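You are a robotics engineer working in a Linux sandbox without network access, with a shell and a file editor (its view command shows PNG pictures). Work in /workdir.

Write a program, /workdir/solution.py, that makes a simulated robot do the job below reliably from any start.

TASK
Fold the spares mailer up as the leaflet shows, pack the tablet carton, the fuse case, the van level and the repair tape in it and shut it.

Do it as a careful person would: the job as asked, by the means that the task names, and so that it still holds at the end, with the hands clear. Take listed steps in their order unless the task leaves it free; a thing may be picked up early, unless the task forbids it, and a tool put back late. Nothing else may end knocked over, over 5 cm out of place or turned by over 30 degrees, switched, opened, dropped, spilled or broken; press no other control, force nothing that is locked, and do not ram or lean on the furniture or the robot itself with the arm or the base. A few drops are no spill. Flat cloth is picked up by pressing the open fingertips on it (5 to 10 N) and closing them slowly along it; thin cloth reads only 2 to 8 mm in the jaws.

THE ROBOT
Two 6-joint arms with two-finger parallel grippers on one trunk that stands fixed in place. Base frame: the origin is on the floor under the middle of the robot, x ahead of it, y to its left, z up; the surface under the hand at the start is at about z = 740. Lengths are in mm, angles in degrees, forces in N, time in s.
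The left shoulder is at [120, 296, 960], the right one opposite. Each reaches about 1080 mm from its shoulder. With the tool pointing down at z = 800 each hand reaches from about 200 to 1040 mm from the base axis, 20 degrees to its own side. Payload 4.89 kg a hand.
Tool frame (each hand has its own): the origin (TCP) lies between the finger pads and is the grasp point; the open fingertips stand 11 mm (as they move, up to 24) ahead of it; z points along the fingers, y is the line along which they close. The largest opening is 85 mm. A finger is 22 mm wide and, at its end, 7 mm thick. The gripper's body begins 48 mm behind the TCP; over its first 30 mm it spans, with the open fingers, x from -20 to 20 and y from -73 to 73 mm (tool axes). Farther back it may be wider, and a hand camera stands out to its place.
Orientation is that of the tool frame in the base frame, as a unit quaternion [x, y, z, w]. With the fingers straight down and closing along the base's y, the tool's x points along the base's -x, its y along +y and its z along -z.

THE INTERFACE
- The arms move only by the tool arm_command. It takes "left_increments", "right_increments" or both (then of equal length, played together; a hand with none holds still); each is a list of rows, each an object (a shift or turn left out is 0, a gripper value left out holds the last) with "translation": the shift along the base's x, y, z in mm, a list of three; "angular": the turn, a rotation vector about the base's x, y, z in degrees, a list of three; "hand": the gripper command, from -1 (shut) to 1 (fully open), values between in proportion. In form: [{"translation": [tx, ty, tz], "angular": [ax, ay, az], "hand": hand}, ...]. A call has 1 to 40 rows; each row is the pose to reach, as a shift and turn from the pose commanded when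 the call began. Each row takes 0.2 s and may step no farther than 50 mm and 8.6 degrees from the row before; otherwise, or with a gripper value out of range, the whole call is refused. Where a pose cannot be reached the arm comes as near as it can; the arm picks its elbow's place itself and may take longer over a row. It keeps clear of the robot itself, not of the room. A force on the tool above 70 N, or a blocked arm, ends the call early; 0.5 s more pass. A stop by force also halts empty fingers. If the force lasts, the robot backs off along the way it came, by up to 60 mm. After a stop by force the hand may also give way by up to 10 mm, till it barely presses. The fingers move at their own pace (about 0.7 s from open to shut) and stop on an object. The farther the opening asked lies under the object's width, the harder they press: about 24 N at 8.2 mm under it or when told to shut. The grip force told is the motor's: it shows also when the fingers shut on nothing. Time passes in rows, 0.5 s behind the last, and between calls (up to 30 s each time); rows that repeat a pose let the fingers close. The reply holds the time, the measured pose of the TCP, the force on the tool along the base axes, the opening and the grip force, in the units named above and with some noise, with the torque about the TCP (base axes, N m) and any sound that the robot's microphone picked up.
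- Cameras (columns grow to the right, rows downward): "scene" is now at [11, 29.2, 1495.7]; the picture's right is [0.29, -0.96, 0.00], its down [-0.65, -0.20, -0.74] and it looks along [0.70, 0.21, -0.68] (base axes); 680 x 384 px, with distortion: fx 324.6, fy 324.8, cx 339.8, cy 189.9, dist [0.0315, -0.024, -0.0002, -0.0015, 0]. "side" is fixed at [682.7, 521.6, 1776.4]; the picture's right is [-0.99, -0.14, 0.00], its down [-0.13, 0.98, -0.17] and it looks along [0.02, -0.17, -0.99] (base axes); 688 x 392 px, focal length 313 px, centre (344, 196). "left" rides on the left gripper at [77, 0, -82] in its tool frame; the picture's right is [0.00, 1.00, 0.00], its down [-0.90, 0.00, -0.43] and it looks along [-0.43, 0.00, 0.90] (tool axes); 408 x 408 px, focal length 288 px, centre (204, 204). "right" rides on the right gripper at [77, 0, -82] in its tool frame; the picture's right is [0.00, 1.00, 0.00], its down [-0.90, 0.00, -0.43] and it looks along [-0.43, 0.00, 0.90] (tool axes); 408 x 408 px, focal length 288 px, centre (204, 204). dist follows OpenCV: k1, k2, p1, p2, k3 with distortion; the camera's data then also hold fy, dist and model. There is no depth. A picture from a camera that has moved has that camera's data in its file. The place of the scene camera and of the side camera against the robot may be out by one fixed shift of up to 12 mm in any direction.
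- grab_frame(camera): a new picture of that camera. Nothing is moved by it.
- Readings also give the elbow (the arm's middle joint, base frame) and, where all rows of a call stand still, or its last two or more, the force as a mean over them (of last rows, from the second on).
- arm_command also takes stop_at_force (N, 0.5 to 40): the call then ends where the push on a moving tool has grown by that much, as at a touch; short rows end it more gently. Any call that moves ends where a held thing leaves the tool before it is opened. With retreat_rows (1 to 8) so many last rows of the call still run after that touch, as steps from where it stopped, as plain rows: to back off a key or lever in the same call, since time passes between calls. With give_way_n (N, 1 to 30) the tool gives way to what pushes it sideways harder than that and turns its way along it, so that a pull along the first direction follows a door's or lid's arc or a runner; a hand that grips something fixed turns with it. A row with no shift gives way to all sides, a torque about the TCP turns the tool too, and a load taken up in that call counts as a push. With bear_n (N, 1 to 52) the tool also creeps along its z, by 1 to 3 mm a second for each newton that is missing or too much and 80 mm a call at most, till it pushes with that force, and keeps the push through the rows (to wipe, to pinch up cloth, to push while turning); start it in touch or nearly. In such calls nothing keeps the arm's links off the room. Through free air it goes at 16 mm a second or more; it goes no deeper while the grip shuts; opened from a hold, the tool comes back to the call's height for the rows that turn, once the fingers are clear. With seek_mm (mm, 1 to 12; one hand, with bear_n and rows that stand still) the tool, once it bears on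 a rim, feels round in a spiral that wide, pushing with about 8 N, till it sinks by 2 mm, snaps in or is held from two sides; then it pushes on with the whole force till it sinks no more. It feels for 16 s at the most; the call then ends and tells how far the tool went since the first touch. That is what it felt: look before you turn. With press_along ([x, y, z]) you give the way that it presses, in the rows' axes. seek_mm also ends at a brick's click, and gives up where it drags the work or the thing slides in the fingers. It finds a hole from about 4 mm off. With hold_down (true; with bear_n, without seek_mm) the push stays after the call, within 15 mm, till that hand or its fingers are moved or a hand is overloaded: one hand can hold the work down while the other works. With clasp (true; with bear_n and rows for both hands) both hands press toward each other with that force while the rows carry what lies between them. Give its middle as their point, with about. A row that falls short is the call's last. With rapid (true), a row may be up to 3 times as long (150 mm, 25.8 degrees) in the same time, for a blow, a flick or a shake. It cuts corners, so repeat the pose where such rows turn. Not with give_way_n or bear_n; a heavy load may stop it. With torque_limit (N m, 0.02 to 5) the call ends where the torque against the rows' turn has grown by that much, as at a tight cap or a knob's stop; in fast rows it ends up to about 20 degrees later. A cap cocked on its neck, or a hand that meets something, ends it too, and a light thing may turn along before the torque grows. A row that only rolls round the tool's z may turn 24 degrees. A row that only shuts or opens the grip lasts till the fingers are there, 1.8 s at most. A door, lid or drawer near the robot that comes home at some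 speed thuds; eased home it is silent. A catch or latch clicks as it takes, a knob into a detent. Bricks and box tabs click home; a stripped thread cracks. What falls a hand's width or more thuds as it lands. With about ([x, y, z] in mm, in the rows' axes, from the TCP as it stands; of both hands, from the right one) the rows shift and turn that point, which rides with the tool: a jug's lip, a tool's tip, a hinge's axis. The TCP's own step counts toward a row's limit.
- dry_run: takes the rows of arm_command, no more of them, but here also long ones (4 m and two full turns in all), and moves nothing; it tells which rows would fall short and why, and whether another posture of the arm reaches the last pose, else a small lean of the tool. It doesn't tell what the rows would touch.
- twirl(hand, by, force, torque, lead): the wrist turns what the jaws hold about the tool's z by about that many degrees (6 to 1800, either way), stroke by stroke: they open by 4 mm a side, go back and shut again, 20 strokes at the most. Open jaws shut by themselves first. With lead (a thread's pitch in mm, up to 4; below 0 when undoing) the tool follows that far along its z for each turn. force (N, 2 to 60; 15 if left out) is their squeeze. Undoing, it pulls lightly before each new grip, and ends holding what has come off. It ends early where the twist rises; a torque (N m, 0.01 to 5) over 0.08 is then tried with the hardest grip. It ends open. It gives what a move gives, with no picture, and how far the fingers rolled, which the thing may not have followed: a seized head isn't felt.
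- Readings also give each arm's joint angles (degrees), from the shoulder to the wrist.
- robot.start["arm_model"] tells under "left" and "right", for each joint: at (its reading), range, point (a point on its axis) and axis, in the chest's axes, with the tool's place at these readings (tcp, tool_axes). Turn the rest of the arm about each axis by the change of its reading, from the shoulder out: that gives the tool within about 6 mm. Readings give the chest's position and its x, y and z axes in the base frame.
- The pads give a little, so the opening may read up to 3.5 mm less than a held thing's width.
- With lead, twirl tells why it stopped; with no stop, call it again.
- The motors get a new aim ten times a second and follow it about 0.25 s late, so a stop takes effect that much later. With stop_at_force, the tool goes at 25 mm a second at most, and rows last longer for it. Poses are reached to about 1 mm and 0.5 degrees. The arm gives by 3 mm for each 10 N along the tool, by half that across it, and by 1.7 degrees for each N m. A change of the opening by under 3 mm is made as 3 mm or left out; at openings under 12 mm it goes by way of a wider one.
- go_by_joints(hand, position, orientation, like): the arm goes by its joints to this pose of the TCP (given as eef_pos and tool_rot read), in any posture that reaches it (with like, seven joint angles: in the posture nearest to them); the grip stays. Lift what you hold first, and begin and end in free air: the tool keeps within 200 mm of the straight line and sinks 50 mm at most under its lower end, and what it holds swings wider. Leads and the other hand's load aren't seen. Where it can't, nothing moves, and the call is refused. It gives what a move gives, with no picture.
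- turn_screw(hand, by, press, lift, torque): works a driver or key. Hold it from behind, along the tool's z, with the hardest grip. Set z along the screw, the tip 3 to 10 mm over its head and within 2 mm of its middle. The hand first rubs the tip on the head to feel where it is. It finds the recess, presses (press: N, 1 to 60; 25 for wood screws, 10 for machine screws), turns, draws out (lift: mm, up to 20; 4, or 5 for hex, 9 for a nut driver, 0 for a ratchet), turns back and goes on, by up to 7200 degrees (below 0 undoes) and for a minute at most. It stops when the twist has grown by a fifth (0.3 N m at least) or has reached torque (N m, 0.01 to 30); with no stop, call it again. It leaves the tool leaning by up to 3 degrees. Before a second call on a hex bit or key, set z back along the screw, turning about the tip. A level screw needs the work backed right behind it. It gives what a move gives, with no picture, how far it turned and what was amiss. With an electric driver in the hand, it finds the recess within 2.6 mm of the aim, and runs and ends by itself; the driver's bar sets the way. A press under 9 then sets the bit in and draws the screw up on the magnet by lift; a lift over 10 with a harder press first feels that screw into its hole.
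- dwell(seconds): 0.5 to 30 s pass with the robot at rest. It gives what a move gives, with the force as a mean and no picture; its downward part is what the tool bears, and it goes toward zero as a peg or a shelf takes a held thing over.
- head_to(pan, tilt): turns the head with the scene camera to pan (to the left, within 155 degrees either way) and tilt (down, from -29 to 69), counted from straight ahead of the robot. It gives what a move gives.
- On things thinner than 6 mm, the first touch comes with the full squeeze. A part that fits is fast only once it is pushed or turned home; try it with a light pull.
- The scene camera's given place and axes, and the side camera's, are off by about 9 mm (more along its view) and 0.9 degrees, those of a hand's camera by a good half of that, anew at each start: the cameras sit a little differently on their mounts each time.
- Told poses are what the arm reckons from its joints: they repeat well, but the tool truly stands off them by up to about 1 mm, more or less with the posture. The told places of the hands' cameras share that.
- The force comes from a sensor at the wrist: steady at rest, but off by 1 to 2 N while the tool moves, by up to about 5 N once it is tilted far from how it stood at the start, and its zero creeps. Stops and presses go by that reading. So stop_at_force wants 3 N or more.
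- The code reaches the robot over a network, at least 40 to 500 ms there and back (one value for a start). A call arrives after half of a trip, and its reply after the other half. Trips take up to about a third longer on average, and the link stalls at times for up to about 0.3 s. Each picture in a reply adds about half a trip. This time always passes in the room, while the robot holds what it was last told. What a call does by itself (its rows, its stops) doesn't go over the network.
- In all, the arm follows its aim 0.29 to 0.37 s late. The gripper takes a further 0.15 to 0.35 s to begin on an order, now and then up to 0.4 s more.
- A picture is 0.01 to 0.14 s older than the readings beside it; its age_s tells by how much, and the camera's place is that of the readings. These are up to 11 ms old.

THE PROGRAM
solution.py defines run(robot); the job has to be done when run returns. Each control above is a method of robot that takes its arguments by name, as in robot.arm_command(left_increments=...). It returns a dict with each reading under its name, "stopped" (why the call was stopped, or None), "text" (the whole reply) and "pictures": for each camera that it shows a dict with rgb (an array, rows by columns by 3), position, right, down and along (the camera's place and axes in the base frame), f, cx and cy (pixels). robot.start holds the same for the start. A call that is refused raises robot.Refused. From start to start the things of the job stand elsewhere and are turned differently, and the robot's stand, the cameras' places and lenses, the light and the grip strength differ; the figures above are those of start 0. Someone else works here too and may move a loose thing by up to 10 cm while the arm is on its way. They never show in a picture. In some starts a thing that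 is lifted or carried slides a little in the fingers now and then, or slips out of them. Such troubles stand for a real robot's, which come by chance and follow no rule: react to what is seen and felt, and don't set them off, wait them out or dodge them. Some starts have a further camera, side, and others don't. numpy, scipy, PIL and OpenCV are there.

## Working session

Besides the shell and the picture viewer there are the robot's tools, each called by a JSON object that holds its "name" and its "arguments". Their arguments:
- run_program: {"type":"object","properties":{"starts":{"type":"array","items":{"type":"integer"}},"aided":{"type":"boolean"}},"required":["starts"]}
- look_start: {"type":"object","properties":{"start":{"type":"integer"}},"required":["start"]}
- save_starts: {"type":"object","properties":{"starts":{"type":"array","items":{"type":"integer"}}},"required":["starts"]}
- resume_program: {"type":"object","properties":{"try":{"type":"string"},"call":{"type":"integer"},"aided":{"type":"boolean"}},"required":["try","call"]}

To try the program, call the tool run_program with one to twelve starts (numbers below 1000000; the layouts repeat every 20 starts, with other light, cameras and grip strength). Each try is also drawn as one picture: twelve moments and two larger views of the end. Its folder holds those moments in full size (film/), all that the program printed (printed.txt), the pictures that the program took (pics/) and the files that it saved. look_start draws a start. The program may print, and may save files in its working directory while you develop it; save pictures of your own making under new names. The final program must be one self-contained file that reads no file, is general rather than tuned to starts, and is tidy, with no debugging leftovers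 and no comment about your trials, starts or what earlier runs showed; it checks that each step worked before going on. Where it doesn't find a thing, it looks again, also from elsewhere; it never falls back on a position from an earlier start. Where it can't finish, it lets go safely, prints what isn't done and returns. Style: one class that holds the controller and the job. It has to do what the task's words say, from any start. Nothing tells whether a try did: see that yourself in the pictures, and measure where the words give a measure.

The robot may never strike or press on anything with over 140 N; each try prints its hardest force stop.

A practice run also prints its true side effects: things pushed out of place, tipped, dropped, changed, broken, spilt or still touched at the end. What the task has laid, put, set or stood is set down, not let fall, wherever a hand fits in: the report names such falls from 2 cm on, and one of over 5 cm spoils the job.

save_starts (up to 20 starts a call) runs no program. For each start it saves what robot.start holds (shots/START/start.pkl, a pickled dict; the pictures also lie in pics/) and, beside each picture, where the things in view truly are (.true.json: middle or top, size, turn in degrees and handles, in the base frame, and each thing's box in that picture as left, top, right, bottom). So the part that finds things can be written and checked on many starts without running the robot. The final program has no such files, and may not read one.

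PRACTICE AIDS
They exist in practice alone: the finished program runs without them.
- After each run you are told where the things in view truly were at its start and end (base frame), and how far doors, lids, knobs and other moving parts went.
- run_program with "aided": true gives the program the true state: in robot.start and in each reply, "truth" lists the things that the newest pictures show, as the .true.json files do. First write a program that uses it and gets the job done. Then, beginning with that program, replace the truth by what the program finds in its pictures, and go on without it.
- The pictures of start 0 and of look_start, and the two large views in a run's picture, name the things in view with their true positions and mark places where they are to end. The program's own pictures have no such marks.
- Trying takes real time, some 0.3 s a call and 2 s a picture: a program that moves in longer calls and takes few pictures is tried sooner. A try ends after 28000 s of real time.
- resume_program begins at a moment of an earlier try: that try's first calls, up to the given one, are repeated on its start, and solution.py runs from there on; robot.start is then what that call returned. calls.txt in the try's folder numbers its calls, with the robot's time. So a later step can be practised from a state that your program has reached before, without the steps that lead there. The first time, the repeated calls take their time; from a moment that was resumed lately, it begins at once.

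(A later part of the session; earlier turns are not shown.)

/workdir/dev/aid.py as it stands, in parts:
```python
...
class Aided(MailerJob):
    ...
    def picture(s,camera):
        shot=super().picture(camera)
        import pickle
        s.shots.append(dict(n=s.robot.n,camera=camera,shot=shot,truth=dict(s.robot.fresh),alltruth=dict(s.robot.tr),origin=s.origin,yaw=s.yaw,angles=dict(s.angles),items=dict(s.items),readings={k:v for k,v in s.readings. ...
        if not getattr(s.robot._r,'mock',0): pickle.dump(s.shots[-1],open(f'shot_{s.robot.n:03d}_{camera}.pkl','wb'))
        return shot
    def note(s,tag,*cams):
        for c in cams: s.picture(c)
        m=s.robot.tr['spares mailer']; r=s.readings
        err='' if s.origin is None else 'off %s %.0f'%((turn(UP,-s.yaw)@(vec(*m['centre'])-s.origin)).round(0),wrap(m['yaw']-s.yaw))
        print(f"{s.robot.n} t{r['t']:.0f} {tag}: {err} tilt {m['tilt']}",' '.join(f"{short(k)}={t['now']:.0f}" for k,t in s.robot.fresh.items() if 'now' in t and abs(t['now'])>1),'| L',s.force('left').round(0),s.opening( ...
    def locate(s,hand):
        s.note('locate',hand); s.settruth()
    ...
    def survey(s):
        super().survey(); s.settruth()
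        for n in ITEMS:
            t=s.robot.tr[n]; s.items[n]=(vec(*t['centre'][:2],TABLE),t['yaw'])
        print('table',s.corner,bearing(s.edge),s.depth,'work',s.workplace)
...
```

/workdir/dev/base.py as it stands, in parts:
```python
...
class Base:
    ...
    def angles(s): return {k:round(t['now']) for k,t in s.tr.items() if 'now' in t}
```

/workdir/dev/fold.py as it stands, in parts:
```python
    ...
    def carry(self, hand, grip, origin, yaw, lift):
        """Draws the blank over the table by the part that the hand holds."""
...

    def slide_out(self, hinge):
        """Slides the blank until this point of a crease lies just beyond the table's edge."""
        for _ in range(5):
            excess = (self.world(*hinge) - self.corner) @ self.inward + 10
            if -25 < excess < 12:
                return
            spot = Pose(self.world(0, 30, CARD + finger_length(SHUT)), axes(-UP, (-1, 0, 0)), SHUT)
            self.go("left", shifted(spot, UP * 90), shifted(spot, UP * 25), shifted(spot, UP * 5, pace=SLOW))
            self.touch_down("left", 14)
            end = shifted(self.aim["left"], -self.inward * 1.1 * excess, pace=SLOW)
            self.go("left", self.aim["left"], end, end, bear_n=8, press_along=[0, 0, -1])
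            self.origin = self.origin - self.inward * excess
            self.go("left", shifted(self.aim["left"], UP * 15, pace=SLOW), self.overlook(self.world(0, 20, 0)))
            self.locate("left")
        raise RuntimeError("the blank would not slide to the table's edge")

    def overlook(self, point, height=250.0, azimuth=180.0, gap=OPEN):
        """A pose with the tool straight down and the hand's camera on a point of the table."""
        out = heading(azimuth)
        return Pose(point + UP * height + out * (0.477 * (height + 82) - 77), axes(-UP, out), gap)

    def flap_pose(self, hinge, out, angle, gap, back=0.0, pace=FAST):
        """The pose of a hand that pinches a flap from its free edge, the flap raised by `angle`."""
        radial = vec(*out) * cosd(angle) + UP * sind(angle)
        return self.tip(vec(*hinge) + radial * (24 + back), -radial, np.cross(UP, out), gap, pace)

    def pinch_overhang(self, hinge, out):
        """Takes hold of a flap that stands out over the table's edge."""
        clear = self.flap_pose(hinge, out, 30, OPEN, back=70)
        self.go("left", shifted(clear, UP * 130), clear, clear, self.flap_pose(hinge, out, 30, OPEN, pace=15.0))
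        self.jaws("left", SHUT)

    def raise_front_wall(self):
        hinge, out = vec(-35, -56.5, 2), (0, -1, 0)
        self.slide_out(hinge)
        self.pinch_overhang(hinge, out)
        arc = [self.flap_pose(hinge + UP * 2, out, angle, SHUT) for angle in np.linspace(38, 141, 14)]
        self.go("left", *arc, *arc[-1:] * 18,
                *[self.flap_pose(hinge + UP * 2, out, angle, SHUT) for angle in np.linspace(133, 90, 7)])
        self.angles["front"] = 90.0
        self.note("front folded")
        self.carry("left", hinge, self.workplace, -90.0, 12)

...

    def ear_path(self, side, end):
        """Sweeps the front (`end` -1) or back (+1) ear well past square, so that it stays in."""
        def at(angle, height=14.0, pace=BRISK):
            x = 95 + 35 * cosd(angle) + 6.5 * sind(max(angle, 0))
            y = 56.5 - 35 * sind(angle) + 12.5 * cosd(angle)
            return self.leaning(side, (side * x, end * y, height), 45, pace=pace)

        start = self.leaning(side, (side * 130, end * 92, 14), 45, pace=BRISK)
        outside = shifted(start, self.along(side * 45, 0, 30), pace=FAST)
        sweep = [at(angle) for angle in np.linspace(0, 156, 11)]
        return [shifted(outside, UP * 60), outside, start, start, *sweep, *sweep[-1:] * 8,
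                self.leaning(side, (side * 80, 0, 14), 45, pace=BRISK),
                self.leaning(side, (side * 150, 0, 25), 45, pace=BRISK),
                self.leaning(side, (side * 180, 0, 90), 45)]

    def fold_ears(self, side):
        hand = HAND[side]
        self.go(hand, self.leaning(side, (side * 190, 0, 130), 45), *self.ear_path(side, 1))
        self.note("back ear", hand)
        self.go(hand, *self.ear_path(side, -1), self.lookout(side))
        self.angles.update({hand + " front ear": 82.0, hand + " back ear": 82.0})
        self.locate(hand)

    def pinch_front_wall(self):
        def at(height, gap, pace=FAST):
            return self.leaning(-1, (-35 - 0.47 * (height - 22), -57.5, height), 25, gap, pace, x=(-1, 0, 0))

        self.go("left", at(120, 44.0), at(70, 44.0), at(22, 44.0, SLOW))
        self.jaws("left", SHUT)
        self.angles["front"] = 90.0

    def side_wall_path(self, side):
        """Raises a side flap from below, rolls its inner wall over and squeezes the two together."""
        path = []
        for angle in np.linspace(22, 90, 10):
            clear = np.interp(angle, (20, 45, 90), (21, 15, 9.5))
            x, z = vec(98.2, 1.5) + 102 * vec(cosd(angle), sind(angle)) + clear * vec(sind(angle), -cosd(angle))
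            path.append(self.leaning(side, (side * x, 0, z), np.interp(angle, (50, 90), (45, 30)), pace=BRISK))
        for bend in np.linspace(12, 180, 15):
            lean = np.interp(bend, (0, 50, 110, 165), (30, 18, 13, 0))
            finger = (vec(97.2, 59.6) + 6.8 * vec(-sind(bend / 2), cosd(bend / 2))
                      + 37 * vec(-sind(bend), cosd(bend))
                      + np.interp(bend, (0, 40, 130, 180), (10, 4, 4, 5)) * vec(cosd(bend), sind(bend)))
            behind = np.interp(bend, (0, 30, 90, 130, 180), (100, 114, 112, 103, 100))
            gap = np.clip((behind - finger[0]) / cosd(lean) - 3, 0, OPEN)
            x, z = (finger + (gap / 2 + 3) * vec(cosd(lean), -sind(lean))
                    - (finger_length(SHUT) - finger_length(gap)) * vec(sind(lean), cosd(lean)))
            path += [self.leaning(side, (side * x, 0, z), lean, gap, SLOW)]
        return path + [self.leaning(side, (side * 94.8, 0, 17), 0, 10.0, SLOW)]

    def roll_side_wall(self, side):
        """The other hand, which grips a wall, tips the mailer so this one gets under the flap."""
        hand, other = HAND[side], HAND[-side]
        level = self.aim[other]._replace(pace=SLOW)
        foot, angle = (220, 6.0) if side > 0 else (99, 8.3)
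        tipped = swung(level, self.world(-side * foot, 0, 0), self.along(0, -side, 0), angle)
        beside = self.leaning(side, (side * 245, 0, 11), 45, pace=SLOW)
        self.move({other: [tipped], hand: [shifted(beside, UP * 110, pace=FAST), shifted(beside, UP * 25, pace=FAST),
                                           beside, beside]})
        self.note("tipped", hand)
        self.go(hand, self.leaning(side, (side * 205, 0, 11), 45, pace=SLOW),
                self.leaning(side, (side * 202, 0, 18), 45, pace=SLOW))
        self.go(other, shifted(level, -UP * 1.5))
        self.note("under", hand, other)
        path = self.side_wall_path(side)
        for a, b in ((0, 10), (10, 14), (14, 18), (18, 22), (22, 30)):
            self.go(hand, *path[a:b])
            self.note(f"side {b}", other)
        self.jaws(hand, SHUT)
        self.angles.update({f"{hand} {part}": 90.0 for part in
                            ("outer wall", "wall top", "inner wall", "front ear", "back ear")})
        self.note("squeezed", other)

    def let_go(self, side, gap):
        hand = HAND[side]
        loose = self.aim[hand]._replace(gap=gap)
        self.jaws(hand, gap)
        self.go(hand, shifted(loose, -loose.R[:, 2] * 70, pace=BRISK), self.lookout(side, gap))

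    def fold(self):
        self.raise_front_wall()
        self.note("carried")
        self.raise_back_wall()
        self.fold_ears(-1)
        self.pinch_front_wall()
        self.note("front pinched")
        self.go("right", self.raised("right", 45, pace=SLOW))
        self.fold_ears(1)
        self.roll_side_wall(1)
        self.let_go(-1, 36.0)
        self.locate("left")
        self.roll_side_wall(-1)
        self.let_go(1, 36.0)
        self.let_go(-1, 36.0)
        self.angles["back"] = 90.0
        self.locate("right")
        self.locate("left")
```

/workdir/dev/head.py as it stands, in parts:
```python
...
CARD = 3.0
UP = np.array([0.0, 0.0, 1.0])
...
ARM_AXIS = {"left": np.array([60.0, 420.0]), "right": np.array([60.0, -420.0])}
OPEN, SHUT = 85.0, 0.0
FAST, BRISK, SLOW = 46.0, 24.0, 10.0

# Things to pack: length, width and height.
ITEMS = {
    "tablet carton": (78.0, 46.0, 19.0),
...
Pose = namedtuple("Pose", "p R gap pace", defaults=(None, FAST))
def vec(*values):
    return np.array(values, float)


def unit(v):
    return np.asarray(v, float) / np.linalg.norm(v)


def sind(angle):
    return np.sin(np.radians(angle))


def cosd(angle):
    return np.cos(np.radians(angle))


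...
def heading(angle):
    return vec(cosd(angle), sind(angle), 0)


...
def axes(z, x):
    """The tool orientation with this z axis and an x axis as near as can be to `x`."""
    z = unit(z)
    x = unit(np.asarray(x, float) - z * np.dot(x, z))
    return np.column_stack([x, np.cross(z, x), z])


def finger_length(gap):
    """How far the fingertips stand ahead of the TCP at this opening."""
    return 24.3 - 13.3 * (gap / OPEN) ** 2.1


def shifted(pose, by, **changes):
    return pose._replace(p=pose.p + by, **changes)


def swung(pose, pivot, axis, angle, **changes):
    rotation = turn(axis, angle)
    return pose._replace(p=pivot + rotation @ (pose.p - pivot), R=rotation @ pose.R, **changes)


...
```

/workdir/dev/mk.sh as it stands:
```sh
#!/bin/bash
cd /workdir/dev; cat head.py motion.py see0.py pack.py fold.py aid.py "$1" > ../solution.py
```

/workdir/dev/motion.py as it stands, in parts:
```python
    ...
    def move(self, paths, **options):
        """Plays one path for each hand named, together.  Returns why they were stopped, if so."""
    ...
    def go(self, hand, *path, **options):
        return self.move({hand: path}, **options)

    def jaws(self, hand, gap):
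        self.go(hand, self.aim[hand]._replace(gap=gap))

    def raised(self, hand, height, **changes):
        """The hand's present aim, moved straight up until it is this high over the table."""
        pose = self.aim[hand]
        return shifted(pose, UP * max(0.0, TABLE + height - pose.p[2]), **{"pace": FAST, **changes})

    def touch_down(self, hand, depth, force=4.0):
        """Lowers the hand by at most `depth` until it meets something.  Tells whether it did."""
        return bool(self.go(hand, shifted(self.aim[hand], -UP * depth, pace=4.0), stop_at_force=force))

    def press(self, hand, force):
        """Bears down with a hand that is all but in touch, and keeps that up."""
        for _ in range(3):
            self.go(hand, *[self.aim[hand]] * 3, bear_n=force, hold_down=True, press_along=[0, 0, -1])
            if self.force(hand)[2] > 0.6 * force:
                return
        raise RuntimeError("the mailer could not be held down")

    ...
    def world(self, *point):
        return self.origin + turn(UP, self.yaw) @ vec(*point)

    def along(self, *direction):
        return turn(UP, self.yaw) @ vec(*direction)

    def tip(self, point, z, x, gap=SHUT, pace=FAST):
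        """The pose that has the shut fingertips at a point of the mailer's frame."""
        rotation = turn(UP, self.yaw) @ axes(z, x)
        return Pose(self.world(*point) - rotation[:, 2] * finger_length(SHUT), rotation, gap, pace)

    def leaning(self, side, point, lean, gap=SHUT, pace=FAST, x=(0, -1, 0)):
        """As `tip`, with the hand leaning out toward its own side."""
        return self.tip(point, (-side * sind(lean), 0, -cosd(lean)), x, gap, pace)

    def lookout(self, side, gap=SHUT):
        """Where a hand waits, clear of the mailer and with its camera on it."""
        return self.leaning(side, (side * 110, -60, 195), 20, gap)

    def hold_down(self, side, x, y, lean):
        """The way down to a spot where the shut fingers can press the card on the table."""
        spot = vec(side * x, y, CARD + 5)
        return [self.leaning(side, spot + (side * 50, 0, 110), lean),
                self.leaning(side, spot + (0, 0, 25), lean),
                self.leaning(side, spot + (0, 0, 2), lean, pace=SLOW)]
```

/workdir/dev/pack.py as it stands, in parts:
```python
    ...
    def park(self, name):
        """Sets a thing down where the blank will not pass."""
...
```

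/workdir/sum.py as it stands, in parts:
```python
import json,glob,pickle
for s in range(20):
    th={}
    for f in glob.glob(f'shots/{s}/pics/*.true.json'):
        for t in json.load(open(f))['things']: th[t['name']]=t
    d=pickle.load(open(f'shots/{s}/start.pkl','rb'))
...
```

```bash
cd /workdir/dev; python3 - <<'E'
s=open('fold.py').read()
a=s.index('    def slide_out'); b=s.index('    def overlook')
s=s[:a]+'''    def slide_out(self, hinge):
        """Slides the blank until this point of a crease lies just beyond the table's edge."""
        share = 0.8
        for _ in range(8):
            excess = (self.world(*hinge) - self.corner) @ self.inward + 12
            if -18 < excess < 12:
                return
            spot, stroke = self.world(0, 30, CARD), np.clip(excess / share, -150, 150)
            outward = unit(vec(*(spot[:2] - ARM_AXIS["left"]), 0))
            rotation = axes(outward * sind(30) - UP * cosd(30), -outward)
            touch = Pose(spot + UP * 5.5 - rotation[:, 2] * finger_length(SHUT), rotation, SHUT)
            self.go("left", shifted(touch, UP * 90), shifted(touch, UP * 25), shifted(touch, UP * 4, pace=SLOW))
            self.touch_down("left", 14)
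            end = shifted(self.aim["left"], -self.inward * stroke, pace=6.0)
            self.go("left", self.aim["left"], end, end, bear_n=6, press_along=[0, 0, -1])
            before = self.origin
            self.origin = self.origin - self.inward * stroke * share
            self.go("left", shifted(self.aim["left"], UP * 15, pace=SLOW), self.overlook(self.world(0, 20, 0)))
            self.locate("left")
            share = np.clip((before - self.origin) @ self.inward / stroke, 0.45, 1.0)
            print("slid", stroke, share)
        raise RuntimeError("the blank would not slide to the table's edge")

'''+s[b:]
a=s.index('    def raise_front_wall'); b=s.index('    def ear_path')
s=s[:a]+'''    def front_wall_arc(self, first, last, step=8.0, pace=FAST):
        """The way of the left hand as it turns the front wall, which it pinches, about its crease."""
        return [self.flap_pose(FRONT_GRIP, (0, -1, 0), angle, SHUT, pace=pace)
                for angle in np.linspace(first, last, int(np.ceil(abs(last - first) / step)) + 1)[1:]]

    def fetch_blank(self):
        self.slide_out(FRONT_GRIP)
        self.pinch_overhang(FRONT_GRIP, (0, -1, 0))
        self.go("left", *self.front_wall_arc(30, 90))
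        self.angles["front"] = 90.0
        self.note("front folded")
        self.carry("left", FRONT_GRIP, self.workplace, -90.0, 12)

    # ------------------------------------------------------------------ folding

    def behind_tuck(self, angle, away=0.0, pace=FAST):
        """The right fingertips behind the tuck flap, with back wall and lid raised by `angle`."""
        radial, under = vec(0, cosd(angle), sind(angle)), vec(0, sind(angle), -cosd(angle))
        reach = np.interp(angle, (20, 60), (193, 184))
        depth = np.interp(angle, (16, 40, 60, 90, 110), (42.8, 40.7, 33.8, 18, 12))
        skew = np.interp(angle, (20, 70), (15, 0))
        z = -heading(skew) * sind(55) - UP * cosd(55)
        point = vec(48, 56.5, 1.5) + reach * radial + depth * under + away * heading(skew)
        return self.tip(point, z, -heading(skew), pace=pace)

    def lid_arc(self, first, last):
        return [self.behind_tuck(angle) for angle in np.linspace(first, last, int(np.ceil(abs(last - first) / 8)) + 1)]

    def lift_lid(self):
        """The left hand tips the blank so that the right gets under it, then clamps the base."""
        level = self.flap_pose(FRONT_GRIP, (0, -1, 0), 90, SHUT, pace=BRISK)
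        tipped = swung(level, self.world(-220, 0, 0), self.along(0, -1, 0), 18)
        beside = self.behind_tuck(16, away=70)
        self.move({"left": [tipped], "right": [shifted(beside, UP * 130), shifted(beside, UP * 25),
                                               beside._replace(pace=SLOW)]})
        self.go("right", self.behind_tuck(16, pace=BRISK))
        self.note("under", "right")
        self.go("left", level, *self.front_wall_arc(90, 140))
        self.note("clamped", "right")
        arc = self.lid_arc(16, 43)
        self.go("right", *arc, *arc[-1:] * 10)
        self.note("lifted", "right")
        self.move({"right": [*self.lid_arc(35, 17), self.behind_tuck(17, away=90, pace=BRISK),
                             shifted(self.behind_tuck(17, away=110), UP * 90)]})
        back = self.front_wall_arc(140, 86, step=3.5)
        self.go("left", *back, *back[-1:] * 3)
        self.let_go(-1, 40.0)
        self.angles.update(front=80.0, back=22.0)

    def raise_back_wall(self):
        """Sweeps the lid up and then far over, so that the back wall stays standing."""
        self.locate("left")
        beside = self.behind_tuck(16, away=80)
        self.move({"left": self.hold_down(-1, 45, -15, 35), "right": [shifted(beside, UP * 60), beside]})
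        self.press("left", 20)
        self.note("held", "right")
        arc = self.lid_arc(16, 104)
        self.go("right", arc[0]._replace(pace=BRISK), *arc, *arc[-1:] * 3)
        self.note("swept", "right")
        self.go("right", *self.lid_arc(96, 40))
        self.angles["back"] = 56.0
        self.go("left", self.raised("left", 45, pace=SLOW), self.leaning(-1, (-70, -15, 60), 40),
                *self.hold_down(-1, 135, -15, 45)[1:])
        self.press("left", 25)
        self.note("held", "right")
        arc = self.lid_arc(40, 144)
        self.go("right", *arc, *arc[-1:] * 14)
        self.note("back pressed", "right")
        self.go("right", *self.lid_arc(136, 62), self.behind_tuck(62, away=130),
                self.leaning(1, (240, 20, 200), 35, x=(-1, -1, 0)), self.lookout(1))
        self.angles["back"] = 80.0
        self.locate("right")

'''+s[b:]
a=s.index('    def pinch_front_wall'); b=s.index('    def side_wall_path')
s=s[:a]+'''    def pinch_front_wall(self):
        def at(height, gap, pace=FAST):
            return self.leaning(1, (35 + 0.47 * (height - 22), -57.5, height), 25, gap, pace, x=(1, 0, 0))

        self.go("right", at(120, 44.0), at(70, 44.0), at(22, 44.0, SLOW))
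        self.jaws("right", SHUT)
        self.angles["front"] = 90.0

'''+s[b:]
a=s.index('        for bend in np.linspace(12'); b=s.index('    def roll_side_wall')
s=s[:a]+'''        for bend in np.linspace(12, 150, 13):
            lean = np.interp(bend, (0, 50, 110, 150), (30, 18, 13, 3))
            finger = (vec(97.2, 59.6) + 6.8 * vec(-sind(bend / 2), cosd(bend / 2))
                      + np.interp(bend, (110, 150), (37, 46)) * vec(-sind(bend), cosd(bend))
                      + np.interp(bend, (0, 40), (10, 4)) * vec(cosd(bend), sind(bend)))
            behind = np.interp(bend, (0, 30, 90, 130, 150), (100, 114, 112, 104, 102))
            gap = np.clip((behind - finger[0]) / cosd(lean) - 3, 0, OPEN)
            x, z = (finger + (gap / 2 + 3) * vec(cosd(lean), -sind(lean))
                    - (finger_length(SHUT) - finger_length(gap)) * vec(sind(lean), cosd(lean)))
            path += [self.leaning(side, (side * x, 0, z), lean, gap, SLOW)]
        for gap, rise in ((26, 1), (19, 2.5), (13, 4), (7, 4)):
            path += [self.leaning(side, (side * (100.5 - max(gap, 10) / 2), 0, z + rise), 0, gap, SLOW)] * 2
        return path

'''+s[b:]
s=s.replace("foot, angle = (220, 6.0) if side > 0 else (99, 8.3)","foot, angle = (220, 6.0) if side < 0 else (99, 8.3)")
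s=s.replace("for a, b in ((0, 10), (10, 14), (14, 18), (18, 22), (22, 30)):","for a, b in ((0, 10), (10, 23), (23, 40)):")
a=s.index('    def fold(self)')
s=s[:a]+'''    def fold(self):
        self.lift_lid()
        self.raise_back_wall()
        self.fold_ears(1)
        self.pinch_front_wall()
        self.note("front pinched")
        self.go("left", self.raised("left", 45, pace=SLOW))
        self.fold_ears(-1)
        self.roll_side_wall(-1)
        self.let_go(1, 36.0)
        self.locate("right")
        self.roll_side_wall(1)
        self.let_go(1, 36.0)
        self.let_go(-1, 36.0)
        self.angles["back"] = 90.0
        self.locate("right")
        self.locate("left")
'''
open('fold.py','w').write(s)
h=open('head.py').read()
h=h.replace('''
# Things to pack''','''FRONT_GRIP = np.array([-35.0, -56.5, 2.5])

# Things to pack''')
open('head.py','w').write(h)
a=open('aid.py').read()
i=a.index('        import pickle'); j=a.index('        return shot')
a=a[:i]+'''        import json
        if not getattr(s.robot._r,'mock',0):
            s.shots.append(dict(n=s.robot.n,camera=camera,position=list(map(float,shot['position'])),truth=dict(s.robot.fresh),alltruth=dict(s.robot.tr),origin=None if s.origin is None else list(s.origin),yaw=s.yaw,angles=dict(s.angles),items={k:[list(v[0]),v[1]] for k,v in s.items.items()},readings={k:v for k,v in s.readings.items() if k not in('pictures','truth','arm_model','text')},caller=[f.function for f in __import__('inspect').stack()[1:4]]))
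            json.dump(s.shots,open('shots.json','w'),default=lambda o:np.asarray(o).tolist())
'''+a[j:]
open('aid.py','w').write(a)
E
cat > r1.py <<'E'
def run(robot):
    j=Aided(robot); j.survey()
    j.park('van level'); j.park('repair tape')
    j.go('right',j.raised('right',200),Pose(j.workplace+vec(60,-260,230),axes(-UP,(-1,0,0)),SHUT))
    j.go('left',j.overlook(j.world(0,40,0))); j.locate('left')
    j.fetch_blank()
    j.note('carried')
    j.fold()
E
./mk.sh r1.py; python3 mock.py 2 17 2>&1 | cut -c1-250; python3 mock.py 1 4 12 2>&1 | grep -v trunk| cut -c1-250
```

```text
== start 17
      call 1 11 ['survey:303', 'survey:650'] {'right trunk': (109.1, 1)} {}
table [220.4  56.6 740. ] 45.0 816.0 work [510.  20. 740.]
      call 2 12 ['pick:319', 'park:337'] {'right trunk': (168.9, 9)} {}
      call 17 2 ['touch_down:207', 'slide_out:411'] {'left table': (0.1, 1)} {'l:base': (0, 1)}
   STOP 21 stopped in row 2: touch
      call 18 23 ['slide_out:413', 'fetch_blank:444'] {'left table': (0.1, 22)} {'l:base': (0, 16), 'l:front': (12, 22)}
slid 122.19292451579022 0.8000000000000003
      call 21 1 ['pinch_overhang:436', 'fetch_blank:445'] {} {'l:front': (0, 0)}
      call 23 24 ['carry:397', 'fetch_blank:449'] {'left trunk': (162.8, 21)} {'l:front': (21, 23)}
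      call 24 17 ['lift_lid:471', 'fold:593'] {'left trunk': (147.8, 0)} {'l:front': (0, 0)}
      call 25 3 ['lift_lid:473', 'fold:593'] {} {'r:tuck': (1, 2)}
      call 26 10 ['lift_lid:475', 'fold:593'] {'left trunk': (154.0, 1)} {'l:front': (0, 6)}
      call 27 15 ['lift_lid:478', 'fold:593'] {} {'r:tuck': (0, 0)}
      call 29 19 ['lift_lid:483', 'fold:593'] {'left trunk': (166.6, 15)} {'l:front': (5, 18)}
      call 30 1 ['let_go:589', 'lift_lid:484'] {'left trunk': (166.6, 0)} {}
      call 31 14 ['let_go:590', 'lift_lid:484'] {'left trunk': (91.5, 4)} {}
      call 32 9 ['raise_back_wall:491', 'fold:594'] {} {'l:base': (8, 8)}
      call 33 3 ['press:212', 'raise_back_wall:492'] {} {'l:base': (0, 2)}
      call 34 19 ['raise_back_wall:495', 'fold:594'] {} {'r:tuck': (5, 6)}
      call 36 8 ['raise_back_wall:499', 'fold:594'] {} {'l:outL': (7, 7)}
      call 37 3 ['press:212', 'raise_back_wall:501'] {} {'l:outL': (0, 2)}
      call 38 28 ['raise_back_wall:504', 'fold:594'] {} {'r:tuck': (2, 3)}
      call 39 27 ['raise_back_wall:506', 'fold:594'] {} {'r:tuck': (9, 11)}
      call 40 39 ['fold_ears:528', 'fold:595'] {} {'r:beR': (13, 15)}
      call 41 39 ['fold_ears:530', 'fold:595'] {} {'r:feR': (9, 11)}
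      call 43 1 ['pinch_front_wall:539', 'fold:596'] {} {'r:front': (0, 0)}
      call 45 38 ['fold_ears:528', 'fold:599'] {} {'l:beL': (12, 14)}
      call 46 39 ['fold_ears:530', 'fold:599'] {} {'l:feL': (9, 12)}
      call 47 10 ['roll_side_wall:570', 'fold:600'] {} {'r:front': (0, 9)}
      call 48 5 ['roll_side_wall:573', 'fold:600'] {} {'l:inL': (2, 3)}
      call 49 3 ['roll_side_wall:575', 'fold:600'] {} {'r:front': (0, 2)}
      call 51 13 ['roll_side_wall:579', 'fold:600'] {} {'l:feL': (9, 12), 'l:beL': (10, 12)}
      call 52 8 ['roll_side_wall:579', 'fold:600'] {} {'l:feL': (0, 7), 'l:beL': (0, 7)}
      call 53 1 ['roll_side_wall:581', 'fold:600'] {} {'l:feL': (0, 0), 'l:beL': (0, 0)}
      call 56 10 ['roll_side_wall:570', 'fold:603'] {} {'l:feL': (0, 9), 'l:beL': (0, 9), 'l:outL': (0, 9), 'l:topL': (0, 9), 'l:inL': (0, 9)}
      call 57 5 ['roll_side_wall:573', 'fold:603'] {} {'r:inR': (2, 3)}
      call 58 3 ['roll_side_wall:575', 'fold:603'] {} {'l:feL': (0, 2), 'l:beL': (0, 2), 'l:outL': (0, 2), 'l:topL': (0, 2), 'l:inL': (0, 2)}
      call 60 13 ['roll_side_wall:579', 'fold:603'] {} {'r:feR': (9, 12), 'r:beR': (10, 12)}
      call 61 8 ['roll_side_wall:579', 'fold:603'] {} {'r:feR': (0, 7), 'r:beR': (0, 7)}
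      call 62 1 ['roll_side_wall:581', 'fold:603'] {} {'r:feR': (0, 0), 'r:beR': (0, 0)}
      call 64 6 ['let_go:590', 'fold:604'] {'right trunk': (152.6, 2)} {}
calls 66 t 203
== start 4
table [206.6 270.9 740. ] 0.5 824.0 work [460.  20. 740.]
      call 17 2 ['touch_down:207', 'slide_out:411'] {'left table': (0.1, 1)} {}
   STOP 21 stopped in row 2: touch
      call 18 18 ['slide_out:413', 'fetch_blank:444'] {'left table': (0.1, 17)} {}
slid 95.96344288005655 0.8
calls 66 t 205
== start 12
table [286.8 -78.  740. ] 44.0 840.0 work [540. -50. 740.]
      call 9 6 ['pick:322', 'park:337'] {'right IK': (-40.5, 1), 'right limit2': (0.0, 1)} {}
      call 10 1 ['pick:323', 'park:337'] {'right limit2': (3.9, 0)} {}
      call 11 17 ['park:341'] {'right limit2': (0.0, 1), 'right IK': (-145.0, 3), 'right jump': (-25.2, 4)} {}
      call 17 2 ['touch_down:207', 'slide_out:411'] {'left table': (0.0, 1)} {}
   STOP 21 stopped in row 2: touch
      call 18 19 ['slide_out:413', 'fetch_blank:444'] {'left table': (0.0, 0)} {}
slid 96.60986207562779 0.7999999999999998
calls 66 t 202
```

{"name": "run_program", "arguments": {"starts": [17,4,0], "aided": true}}

```text
start 17: the program ran to its end; ended at 266 s after 109 calls; force stops 0; side effects: none; picture: runs/014_start17/film.png
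truly, at the start (base frame, mm): spares mailer middle [769.0, 400.0, 741.0], turned -130.0 degrees; tablet carton middle [1057.0, 529.0, 749.0], turned -178.0 degrees; spares mailer inside top [772.0, 398.0, 743.0], turned -130.0 degrees; fuse case middle [998.0, 443.0, 749.0], turned -21.0 degrees; van level middle [627.0, 31.0, 748.0], turned 151.0 degrees; repair tape middle [529.0, 146.0, 749.0], turned 33.0 degrees; spares mailer right front ear middle [627.0, 363.0, 741.0], turned to -0.0 degrees (shut 90.0, open 0.0); spares mailer front wall middle [703.0, 455.0, 741.0], turned to 0.0 degrees (shut 90.0, open 0.0); spares mailer right inner wall middle [645.0, 253.0, 741.0], turned to 0.0 degrees (shut 90.0, open 0.0); spares mailer right wall top middle [666.0, 278.0, 741.0], turned to 0.0 degrees (shut 90.0, open 0.0); spares mailer left front ear middle [781.0, 546.0, 741.0], turned to -0.0 degrees (shut 90.0, open 0.0); spares mailer right back ear middle [756.0, 254.0, 741.0], turned to 0.0 degrees (shut 90.0, open 0.0); spares mailer right outer wall middle [687.0, 303.0, 741.0], turned to -0.0 degrees (shut 90.0, open 0.0); spares mailer right lid wing middle [829.0, 208.0, 741.0], turned to 0.0 degrees (shut 90.0, open 0.0)
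truly, at the end (base frame, mm): spares mailer middle [484.0, 10.0, 741.0], turned -91.0 degrees; tablet carton middle [1057.0, 529.0, 749.0], turned -178.0 degrees; spares mailer inside top [488.0, 10.0, 743.0], turned -91.0 degrees; fuse case middle [998.0, 443.0, 749.0], turned -21.0 degrees; van level middle [660.0, -240.0, 748.0], turned -164.0 degrees; repair tape middle [578.0, -160.0, 749.0], turned 128.0 degrees; spares mailer left inner wall middle [485.0, 123.0, 810.0], turned to 65.5 degrees (shut 90.0, open 0.0); spares mailer left wall top middle [485.0, 145.0, 790.0], turned to 27.1 degrees (shut 90.0, open 0.0); spares mailer right lid wing middle [578.0, -99.0, 849.0], turned to 0.9 degrees (shut 90.0, open 0.0); spares mailer left lid wing middle [582.0, 117.0, 848.0], turned to -6.2 degrees (shut 90.0, open 0.0); spares mailer left front ear middle [450.0, 108.0, 772.0], turned to 82.8 degrees (shut 90.0, open 0.0); spares mailer right front ear middle [447.0, -93.0, 772.0], turned to 71.1 degrees (shut 90.0, open 0.0); spares mailer left outer wall middle [485.0, 127.0, 764.0], turned to 51.6 degrees (shut 90.0, open 0.0); spares mailer tuck flap middle [606.0, 9.0, 923.0], turned to 1.2 degrees (shut 90.0, open 0.0); spares mailer left back ear middle [528.0, 112.0, 776.0], turned to 73.7 degrees (shut 90.0, open 0.0); spares mailer right back ear middle [527.0, -92.0, 776.0], turned to 73.0 degrees (shut 90.0, open 0.0)
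truly, parts that move: spares mailer right front ear turns from 90 (shut) to 0 (open) degrees: -0 at the start, -11.5 to 72.9 on the way, 71.1 at the end; spares mailer front wall turns from 90 (shut) to 0 (open) degrees: 0 at the start, 0 to 141.9 on the way, 84.5 at the end; spares mailer right inner wall turns from 90 (shut) to 0 (open) degrees: 0 at the start, 0 to 0.4 on the way, 0.4 at the end; spares mailer right wall top turns from 90 (shut) to 0 (open) degrees: 0 at the start, 0 to 0.8 on the way, 0.7 at the end; spares mailer left front ear turns from 90 (shut) to 0 (open) degrees: -0 at the start, -11.5 to 90 on the way, 82.8 at the end; spares mailer right back ear turns from 90 (shut) to 0 (open) degrees: 0 at the start, 0 to 92.5 on the way, 73 at the end; spares mailer right outer wall turns from 90 (shut) to 0 (open) degrees: -0 at the start, -0 to 4.2 on the way, 0.4 at the end; spares mailer right lid wing turns from 90 (shut) to 0 (open) degrees: 0 at the start, 0 to 1 on the way, 0.9 at the end
=73 liw=1 lwt=1 lfe=-1 rbe=73 lbe=74 | L [-1. -0. -1.] 0.0 R [ 1. -0.  1.] 2.9
71 t203 locate: off [-0. -1.  2.] 0 tilt 0 front=90 rfe=73 rbe=73 back=64 lfe=83 lbe=74 | L [ 0.  0. -0.] 0.0 R [ 1. -0.  1.] 2.9
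73 t206 tipped: off [ 1. -0. 19.] 0 tilt 8 front=84 rfe=73 row=4 rbe=73 back=65 lfe=83 | L [-2.  0.  2.] 0.0 R [1. 0. 1.] 2.9
77 t211 under: off [0. 1. 1.] 0 tilt 0 liw=6 front=90 lwt=7 rfe=73 low=12 rbe=73 lfe=83 lbe=74 back=65 | L [-1.  1. -1.] 0.0 R [ 1. -0.  5.] 2.9
79 t215 side 10: off [0. 1. 1.] 0 tilt 0 liw=6 front=90 lwt=7 rfe=73 low=83 lbe=86 lfe=89 lw=-6 rbe=73 | L [-1.  2. -0.] 0.0 R [ 1. -1.  5.] 2.9
81 t220 side 23: off [1. 1. 1.] 0 tilt 0 liw=104 lwt=26 low=89 lfe=89 front=90 lbe=89 rfe=73 back=64 rbe=73 | L [ -8. -10.  48.] 46.7 R [ 3. -0.  4.] 2.9
   STOP 82 stopped in row 8 (left hand): the held thing left the tool; the commanded pose is now the 
84 t224 side 40: off [-4.  3.  1.] 0 tilt 0 lwt=24 liw=109 low=90 lfe=90 front=89 lbe=89 rfe=73 back=65 lw=-6 | L [ -0. -15.  37.] 34.0 R [2. 0. 1.] 2.9
86 t226 squeezed: off [-4.  3.  1.] 0 tilt 0 lwt=24 liw=109 low=90 lfe=90 front=89 lbe=89 rfe=73 back=65 lw=-6 | L [ -1. -15.  38.] 34.0 R [3. 3. 0.] 2.9
89 t233 locate: off [-5.  3.  1.] 0 tilt 0 lwt=24 liw=109 low=90 lfe=90 lbe=89 front=86 back=66 lw=-6 rfe=73 | L [ -1. -13.  37.] 34.0 R [0. 0. 0.] 35.9
91 t236 tipped: off [-6. -1.  1.] 0 tilt 0 lwt=23 liw=109 low=89 lfe=89 lbe=89 front=86 back=66 lw=-6 | L [ -1. -10.  35.] 34.8 R [ 1. -0.  1.] 0.0
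95 t241 under: off [-6. -1.  1.] 0 tilt 0 lwt=25 liw=110 low=90 lfe=90 lbe=91 front=86 back=67 | L [-2.  8. 40.] 33.2 R [ 1. -0.  1.] 0.0
97 t245 side 10: off [-6. -1.  1.] 0 tilt 0 lwt=26 liw=110 low=90 lfe=90 lbe=90 rbe=73 rfe=73 front=85 back=68 | L [-2.  6. 40.] 33.2 R [ 1. -0.  1.] 0.0
99 t250 side 23: off [-6. -1.  1.] 0 tilt 0 lwt=26 liw=110 low=90 rfe=71 lfe=90 rbe=70 lbe=90 front=85 | L [-2.  6. 40.] 32.9 R [1. 0. 0.] 35.1
101 t253 side 40: off [-6. -1.  1.] 0 tilt 0 lwt=27 liw=110 low=90 rfe=71 rbe=73 lfe=90 lbe=90 | L [-1.  6. 42.] 32.9 R [ 0. -0. -0.] 6.1
103 t255 squeezed: off [-6. -1.  1.] 0 tilt 0 lwt=27 liw=110 low=90 rfe=71 rbe=73 lfe=90 lbe=90 | L [-0.  5. 38.] 32.9 R [0. 0. 0.] 0.0
108 t265 locate: off [  8. -16.   1.] -1 tilt 0 liw=66 lwt=27 lw=-6 lfe=83 rfe=71 low=52 tuck=1 lbe=74 rbe=73 | L [-0.  1. -0.] 35.9 R [ 1. -0.  1.] 35.9
109 t265 locate: off [0. 0. 1.] 0 tilt 0 liw=66 lwt=27 lw=-6 lfe=83 rfe=71 low=52 tuck=1 lbe=74 rbe=73 | L [-0.  1. -0.] 35.9 R [ 1. -0.  1.] 35.9

start 4: the program ran to its end; ended at 265 s after 108 calls; force stops 0; side effects: none; picture: runs/014_start4/film.png
truly, at the start (base frame, mm): spares mailer middle [779.0, 151.0, 741.0], turned -173.0 degrees; tablet carton middle [1025.0, -16.0, 749.0], turned 1.0 degrees; spares mailer inside top [779.0, 147.0, 743.0], turned -173.0 degrees; fuse case middle [1059.0, 198.0, 749.0], turned 129.0 degrees; van level middle [467.0, 126.0, 748.0], turned -37.0 degrees; repair tape middle [583.0, -121.0, 749.0], turned -21.0 degrees; spares mailer right front ear middle [649.0, 220.0, 741.0], turned to -0.0 degrees (shut 90.0, open 0.0); leaflet middle [740.0, -310.0, 873.0], turned -178.0 degrees; spares mailer right lid wing middle [692.0, -31.0, 741.0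], turned to 0.0 degrees (shut 90.0, open 0.0); spares mailer front wall middle [768.0, 236.0, 741.0], turned to 0.0 degrees (shut 90.0, open 0.0); spares mailer right outer wall middle [652.0, 136.0, 741.0], turned to -0.0 degrees (shut 90.0, open 0.0); spares mailer right wall top middle [620.0, 132.0, 741.0], turned to 0.0 degrees (shut 90.0, open 0.0); spares mailer right back ear middle [670.0, 53.0, 741.0], turned to 0.0 degrees (shut 90.0, open 0.0); spares mailer right inner wall middle [588.0, 128.0, 741.0], turned to 0.0 degrees (shut 90.0, open 0.0); spares mailer tuck flap middle [810.0, -96.0, 741.0], turned to -0.0 degrees (shut 90.0, open 0.0); spares mailer lid middle [800.0, -17.0, 741.0], turned to -0.0 degrees (shut 90.0, open 0.0)
truly, at the end (base frame, mm): spares mailer middle [459.0, 29.0, 741.0], turned -89.0 degrees; tablet carton middle [1025.0, -16.0, 749.0], turned 1.0 degrees; spares mailer inside top [463.0, 29.0, 743.0], turned -89.0 degrees; fuse case middle [1059.0, 198.0, 749.0], turned 129.0 degrees; van level middle [401.0, -442.0, 748.0], turned 176.0 degrees; repair tape middle [782.0, -340.0, 749.0], turned -44.0 degrees; spares mailer left inner wall middle [458.0, 144.0, 812.0], turned to 63.1 degrees (shut 90.0, open 0.0); spares mailer left wall top middle [457.0, 164.0, 790.0], turned to 25.0 degrees (shut 90.0, open 0.0); spares mailer right front ear middle [425.0, -71.0, 772.0], turned to 81.1 degrees (shut 90.0, open 0.0); spares mailer left front ear middle [423.0, 126.0, 772.0], turned to 83.5 degrees (shut 90.0, open 0.0); spares mailer right lid wing middle [565.0, -79.0, 844.0], turned to 0.4 degrees (shut 90.0, open 0.0); spares mailer left outer wall middle [458.0, 145.0, 764.0], turned to 50.9 degrees (shut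 90.0, open 0.0); spares mailer left lid wing middle [565.0, 138.0, 843.0], turned to -5.5 degrees (shut 90.0, open 0.0); spares mailer right back ear middle [506.0, -71.0, 777.0], turned to 77.9 degrees (shut 90.0, open 0.0); spares mailer left back ear middle [504.0, 130.0, 777.0], turned to 75.1 degrees (shut 90.0, open 0.0); spares mailer front wall middle [399.0, 28.0, 770.0], turned to 83.8 degrees (shut 90.0, open 0.0)
truly, parts that move: spares mailer right front ear turns from 90 (shut) to 0 (open) degrees: -0 at the start, -11.8 to 85.1 on the way, 81.1 at the end; spares mailer right lid wing turns from 90 (shut) to 0 (open) degrees: 0 at the start, 0 to 0.5 on the way, 0.4 at the end; spares mailer front wall turns from 90 (shut) to 0 (open) degrees: 0 at the start, 0 to 142 on the way, 83.8 at the end; spares mailer right outer wall turns from 90 (shut) to 0 (open) degrees: -0 at the start, -0 to 4.4 on the way, 0.5 at the end; spares mailer right wall top turns from 90 (shut) to 0 (open) degrees: 0 at the start, 0 to 0.5 on the way, 0.5 at the end; spares mailer right back ear turns from 90 (shut) to 0 (open) degrees: 0 at the start, 0 to 78.2 on the way, 77.9 at the end; spares mailer right inner wall turns from 90 (shut) to 0 (open) degrees: 0 at the start, 0 to 0.3 on the way, 0.3 at the end; spares mailer tuck flap turns from 90 (shut) to 0 (open) degrees: -0 at the start, -0 to 3.9 on the way, 1.4 at the end
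 1. -1.  1.] 0.0 R [ 0. -1.  0.] 2.9
70 t201 locate: off [0. 0. 2.] 0 tilt 0 front=90 rfe=81 rbe=78 back=58 lfe=83 lbe=75 | L [0. 0. 1.] 0.0 R [-0. -0. -0.] 2.9
72 t206 tipped: off [ 1. -1. 19.] 0 tilt 9 front=84 rfe=81 liw=1 lwt=1 row=4 rbe=78 back=58 lfe=83 | L [ 1. -2.  1.] 0.0 R [-0. -1. -1.] 2.9
76 t210 under: off [-0. -1.  2.] 0 tilt 0 liw=7 front=90 rfe=81 lwt=8 low=12 rbe=78 lfe=83 lbe=75 | L [ 0. -0. -0.] 0.0 R [-1. -2.  2.] 2.9
78 t214 side 10: off [-0. -1.  1.] 0 tilt 0 liw=5 front=90 lwt=6 rfe=81 low=84 lbe=86 lfe=89 lw=-6 rbe=78 | L [1. 0. 0.] 0.0 R [ 0. -0.  3.] 2.9
80 t218 side 23: off [-3.  0.  2.] 0 tilt 0 liw=109 lwt=17 low=89 lfe=89 front=89 lbe=89 rfe=81 back=60 rbe=78 | L [ -4. -19.  24.] 58.7 R [3. 8. 0.] 2.9
82 t222 side 40: off [-8.  0.  1.] 1 tilt 0 liw=109 lwt=21 low=90 lfe=90 front=89 lbe=90 rfe=81 back=61 rbe=78 | L [ -6. -31.  23.] 54.4 R [ 5. 22. -1.] 3.2
84 t224 squeezed: off [-8.  0.  1.] 1 tilt 0 liw=108 lwt=21 low=90 lfe=90 front=89 lbe=90 rfe=81 back=61 rbe=78 | L [ -4. -30.  22.] 54.0 R [ 6. 22. -1.] 3.2
87 t232 locate: off [-16.   0.   1.] 1 tilt 0 liw=108 lwt=21 low=90 lfe=90 lbe=90 front=85 back=62 lw=-6 rfe=81 | L [-2. -6. 22.] 55.1 R [ 0. -0. -1.] 36.0
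89 t235 tipped: off [-2.  0.  1.] -1 tilt 0 liw=108 lwt=22 low=90 lfe=89 lbe=90 front=85 back=62 lw=-6 | L [-1. -6. 24.] 54.4 R [-1. -1. -0.] 0.0
93 t240 under: off [-2.  0.  1.] -1 tilt 0 liw=108 lwt=21 low=90 lfe=89 lbe=90 front=85 back=63 | L [-2.  1. 25.] 55.4 R [-0. -1. -1.] 0.0
95 t244 side 10: off [-2.  0.  1.] -1 tilt 0 liw=108 lwt=21 low=89 lfe=89 lbe=90 front=85 rbe=78 rfe=81 back=63 | L [-2.  0. 24.] 56.2 R [-0. -1. -1.] 0.0
97 t248 side 23: off [-2.  0.  1.] -1 tilt 0 liw=108 lwt=21 low=89 rfe=81 lfe=89 rbe=78 lbe=89 front=85 | L [-2.  0. 24.] 56.2 R [-0.  0. -0.] 34.6
99 t251 side 40: off [-2.  0.  1.] -1 tilt 0 liw=108 lwt=21 low=89 rfe=83 lfe=89 rbe=78 lbe=89 front=84 | L [-1.  0. 23.] 56.2 R [ 0. -0. -1.] 6.1
101 t253 squeezed: off [-2.  0.  1.] -1 tilt 0 liw=108 lwt=21 low=89 rfe=85 lfe=89 rbe=78 lbe=89 front=84 | L [-1.  1. 23.] 56.2 R [ 0.  1. -1.] 3.2
   STOP 105 stopped in row 5 (left hand): the held thing left the tool; the commanded pose is now the 
107 t264 locate: off [17. -1.  1.] 0 tilt 0 liw=63 lwt=25 rfe=81 lfe=84 low=51 lw=-6 rbe=78 lbe=75 front=84 | L [-0. -0.  1.] 36.4 R [-0. -0. -1.] 36.0
108 t264 locate: off [0. 0. 1.] 0 tilt 0 liw=63 lwt=25 rfe=81 lfe=84 low=51 lw=-6 rbe=78 lbe=75 front=84 | L [-0. -0.  1.] 36.4 R [-0. -0. -1.] 36.0

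start 0: the program ran to its end; ended at 230 s after 109 calls; force stops 0; side effects: none; picture: runs/014_start0/film.png
truly, at the start (base frame, mm): spares mailer middle [752.0, 404.0, 741.0], turned -103.0 degrees; tablet carton middle [1110.0, 373.0, 749.0], turned -134.0 degrees; spares mailer inside top [755.0, 403.0, 743.0], turned -103.0 degrees; fuse case middle [925.0, 605.0, 749.0], turned 14.0 degrees; van level middle [775.0, 108.0, 748.0], turned 84.0 degrees; repair tape middle [590.0, 99.0, 749.0], turned 19.0 degrees; spares mailer left front ear middle [697.0, 540.0, 741.0], turned to -0.0 degrees (shut 90.0, open 0.0); spares mailer front wall middle [669.0, 423.0, 741.0], turned to 0.0 degrees (shut 90.0, open 0.0); spares mailer left outer wall middle [781.0, 528.0, 741.0], turned to -0.0 degrees (shut 90.0, open 0.0); spares mailer left wall top middle [788.0, 559.0, 741.0], turned to 0.0 degrees (shut 90.0, open 0.0); spares mailer left inner wall middle [796.0, 590.0, 741.0], turned to 0.0 degrees (shut 90.0, open 0.0); spares mailer right front ear middle [642.0, 307.0, 741.0], turned to -0.0 degrees (shut 90.0, open 0.0); spares mailer left back ear middle [861.0, 501.0, 741.0], turned to 0.0 degrees (shut 90.0, open 0.0); spares mailer right outer wall middle [722.0, 280.0, 741.0], turned to -0.0 degrees (shut 90.0, open 0.0); spares mailer back wall middle [835.0, 384.0, 741.0], turned to -0.0 degrees (shut 90.0, open 0.0); spares mailer right wall top middle [715.0, 248.0, 741.0], turned to 0.0 degrees (shut 90.0, open 0.0)
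truly, at the end (base frame, mm): spares mailer middle [519.0, 4.0, 741.0], turned -89.0 degrees; tablet carton middle [1110.0, 373.0, 749.0], turned -134.0 degrees; spares mailer inside top [523.0, 4.0, 743.0], turned -89.0 degrees; fuse case middle [925.0, 605.0, 749.0], turned 14.0 degrees; van level middle [679.0, -260.0, 748.0], turned 15.0 degrees; repair tape middle [801.0, -220.0, 749.0], turned -10.0 degrees; spares mailer left inner wall middle [516.0, 118.0, 811.0], turned to 62.7 degrees (shut 90.0, open 0.0); spares mailer left wall top middle [516.0, 140.0, 790.0], turned to 26.9 degrees (shut 90.0, open 0.0); spares mailer right front ear middle [486.0, -96.0, 772.0], turned to 81.7 degrees (shut 90.0, open 0.0); spares mailer left front ear middle [482.0, 101.0, 772.0], turned to 82.4 degrees (shut 90.0, open 0.0); spares mailer right lid wing middle [627.0, -102.0, 844.0], turned to 0.0 degrees (shut 90.0, open 0.0); spares mailer left outer wall middle [516.0, 121.0, 764.0], turned to 50.5 degrees (shut 90.0, open 0.0); spares mailer left lid wing middle [624.0, 114.0, 843.0], turned to -6.4 degrees (shut 90.0, open 0.0); spares mailer right back ear middle [568.0, -95.0, 777.0], turned to 79.0 degrees (shut 90.0, open 0.0); spares mailer front wall middle [459.0, 2.0, 770.0], turned to 83.1 degrees (shut 90.0, open 0.0); spares mailer left back ear middle [563.0, 106.0, 777.0], turned to 75.5 degrees (shut 90.0, open 0.0)
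truly, parts that move: spares mailer left front ear turns from 90 (shut) to 0 (open) degrees: -0 at the start, -10.4 to 89.5 on the way, 82.4 at the end; spares mailer front wall turns from 90 (shut) to 0 (open) degrees: 0 at the start, 0 to 141.4 on the way, 83.1 at the end; spares mailer left outer wall turns from 90 (shut) to 0 (open) degrees: -0 at the start, -0.1 to 89.2 on the way, 50.5 at the end; spares mailer left wall top turns from 90 (shut) to 0 (open) degrees: 0 at the start, 0 to 26.9 on the way, 26.9 at the end; spares mailer left inner wall turns from 90 (shut) to 0 (open) degrees: 0 at the start, 0 to 105.8 on the way, 62.7 at the end; spares mailer right front ear turns from 90 (shut) to 0 (open) degrees: -0 at the start, -10.4 to 90.2 on the way, 81.7 at the end; spares mailer left back ear turns from 90 (shut) to 0 (open) degrees: 0 at the start, -2.6 to 89.7 on the way, 75.5 at the end; spares mailer right outer wall turns from 90 (shut) to 0 (open) degrees: -0 at the start, -0 to 4.5 on the way, 0.2 at the end
 lfe=82 lbe=75 | L [ 1. -1.  1.] 0.0 R [0. 0. 0.] 2.9
72 t180 tipped: off [ 2. -1. 18.] 0 tilt 8 front=84 rfe=82 liw=1 lwt=1 row=4 rbe=79 back=61 lfe=82 | L [ 2. -2.  2.] 0.0 R [ 0. -0.  0.] 2.9
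76 t183 under: off [ 1. -1.  1.] 0 tilt 0 liw=6 front=90 rfe=82 lwt=7 low=12 rbe=79 lfe=82 lbe=75 | L [ 2. -2.  0.] 0.0 R [-1. -2.  6.] 2.9
78 t186 side 10: off [ 1. -0.  2.] 0 tilt 0 liw=6 front=90 lwt=7 rfe=82 low=83 lbe=86 lfe=89 lw=-6 rbe=79 | L [1. 0. 1.] 0.0 R [-0. -1.  6.] 2.9
   STOP 79 stopped in row 13 (left hand): the held thing left the tool; the commanded pose is now the
81 t192 side 23: off [-6.  0.  1.] 1 tilt 0 liw=104 lwt=24 low=89 lfe=90 front=89 lbe=90 rfe=82 back=62 rbe=79 | L [ -2. -10.   7.] 58.3 R [ 1.  7. -0.] 3.2
83 t195 side 40: off [-8.  1.  2.] 1 tilt 0 liw=106 lwt=24 low=89 lfe=90 front=89 lbe=89 rfe=82 back=62 rbe=79 | L [ -4. -22.  21.] 49.3 R [ 3. 15. -1.] 3.2
85 t196 squeezed: off [-9.  1.  2.] 1 tilt 0 liw=106 lwt=24 low=89 lfe=90 front=89 lbe=89 rfe=82 back=62 rbe=79 | L [ -4. -22.  21.] 49.3 R [ 4. 15. -1.] 3.2
88 t203 locate: off [-16.   1.   2.] 1 tilt 0 liw=105 lwt=24 low=89 lfe=89 lbe=89 front=85 back=63 lw=-6 rfe=82 | L [-0. -6. 17.] 51.6 R [-0.  0. -0.] 36.0
90 t206 tipped: off [-3.  0.  1.] -1 tilt 0 liw=106 lwt=24 low=89 lfe=89 lbe=89 front=84 back=63 lw=-6 | L [-0. -5. 20.] 48.4 R [ 0. -0.  0.] 0.0
94 t210 under: off [-3.  0.  1.] -1 tilt 0 liw=105 lwt=23 low=89 lfe=89 lbe=89 front=84 back=64 | L [-0.  2. 17.] 53.6 R [ 0. -0. -0.] 0.0
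96 t213 side 10: off [-3.  0.  1.] -1 tilt 0 liw=105 lwt=23 low=89 lfe=89 lbe=89 rbe=79 front=84 rfe=82 back=64 | L [-1.  0. 16.] 53.6 R [-0. -1. -0.] 0.0
98 t217 side 23: off [-3.  0.  1.] -1 tilt 0 liw=106 lwt=23 low=89 rfe=84 lfe=89 rbe=79 lbe=89 front=84 | L [-1.  1. 16.] 53.6 R [-1. -0.  1.] 34.8
100 t219 side 40: off [-3.  0.  1.] -1 tilt 0 liw=106 lwt=23 low=89 rfe=88 lfe=89 rbe=79 lbe=89 front=84 | L [-1.  1. 16.] 53.6 R [-0.  0.  0.] 7.2
102 t221 squeezed: off [-3.  0.  1.] -1 tilt 0 liw=106 lwt=23 low=89 rfe=90 lfe=89 rbe=79 lbe=89 front=83 | L [-0.  1. 15.] 53.6 R [ 0. -0. -0.] 3.2
   STOP 106 stopped in row 4 (left hand): the held thing left the tool; the commanded pose is now the 
108 t230 locate: off [16. -2.  1.] -1 tilt 0 liw=63 lwt=27 rfe=82 lfe=82 low=50 lw=-6 rbe=79 front=83 lbe=76 | L [ 1. -2.  0.] 36.5 R [-0.  0. -0.] 36.0
109 t230 locate: off [0. 0. 1.] 0 tilt 0 liw=63 lwt=27 rfe=82 lfe=82 low=50 lw=-6 rbe=79 front=83 lbe=76 | L [ 1. -2.  0.] 36.5 R [-0.  0. -0.] 36.0
```

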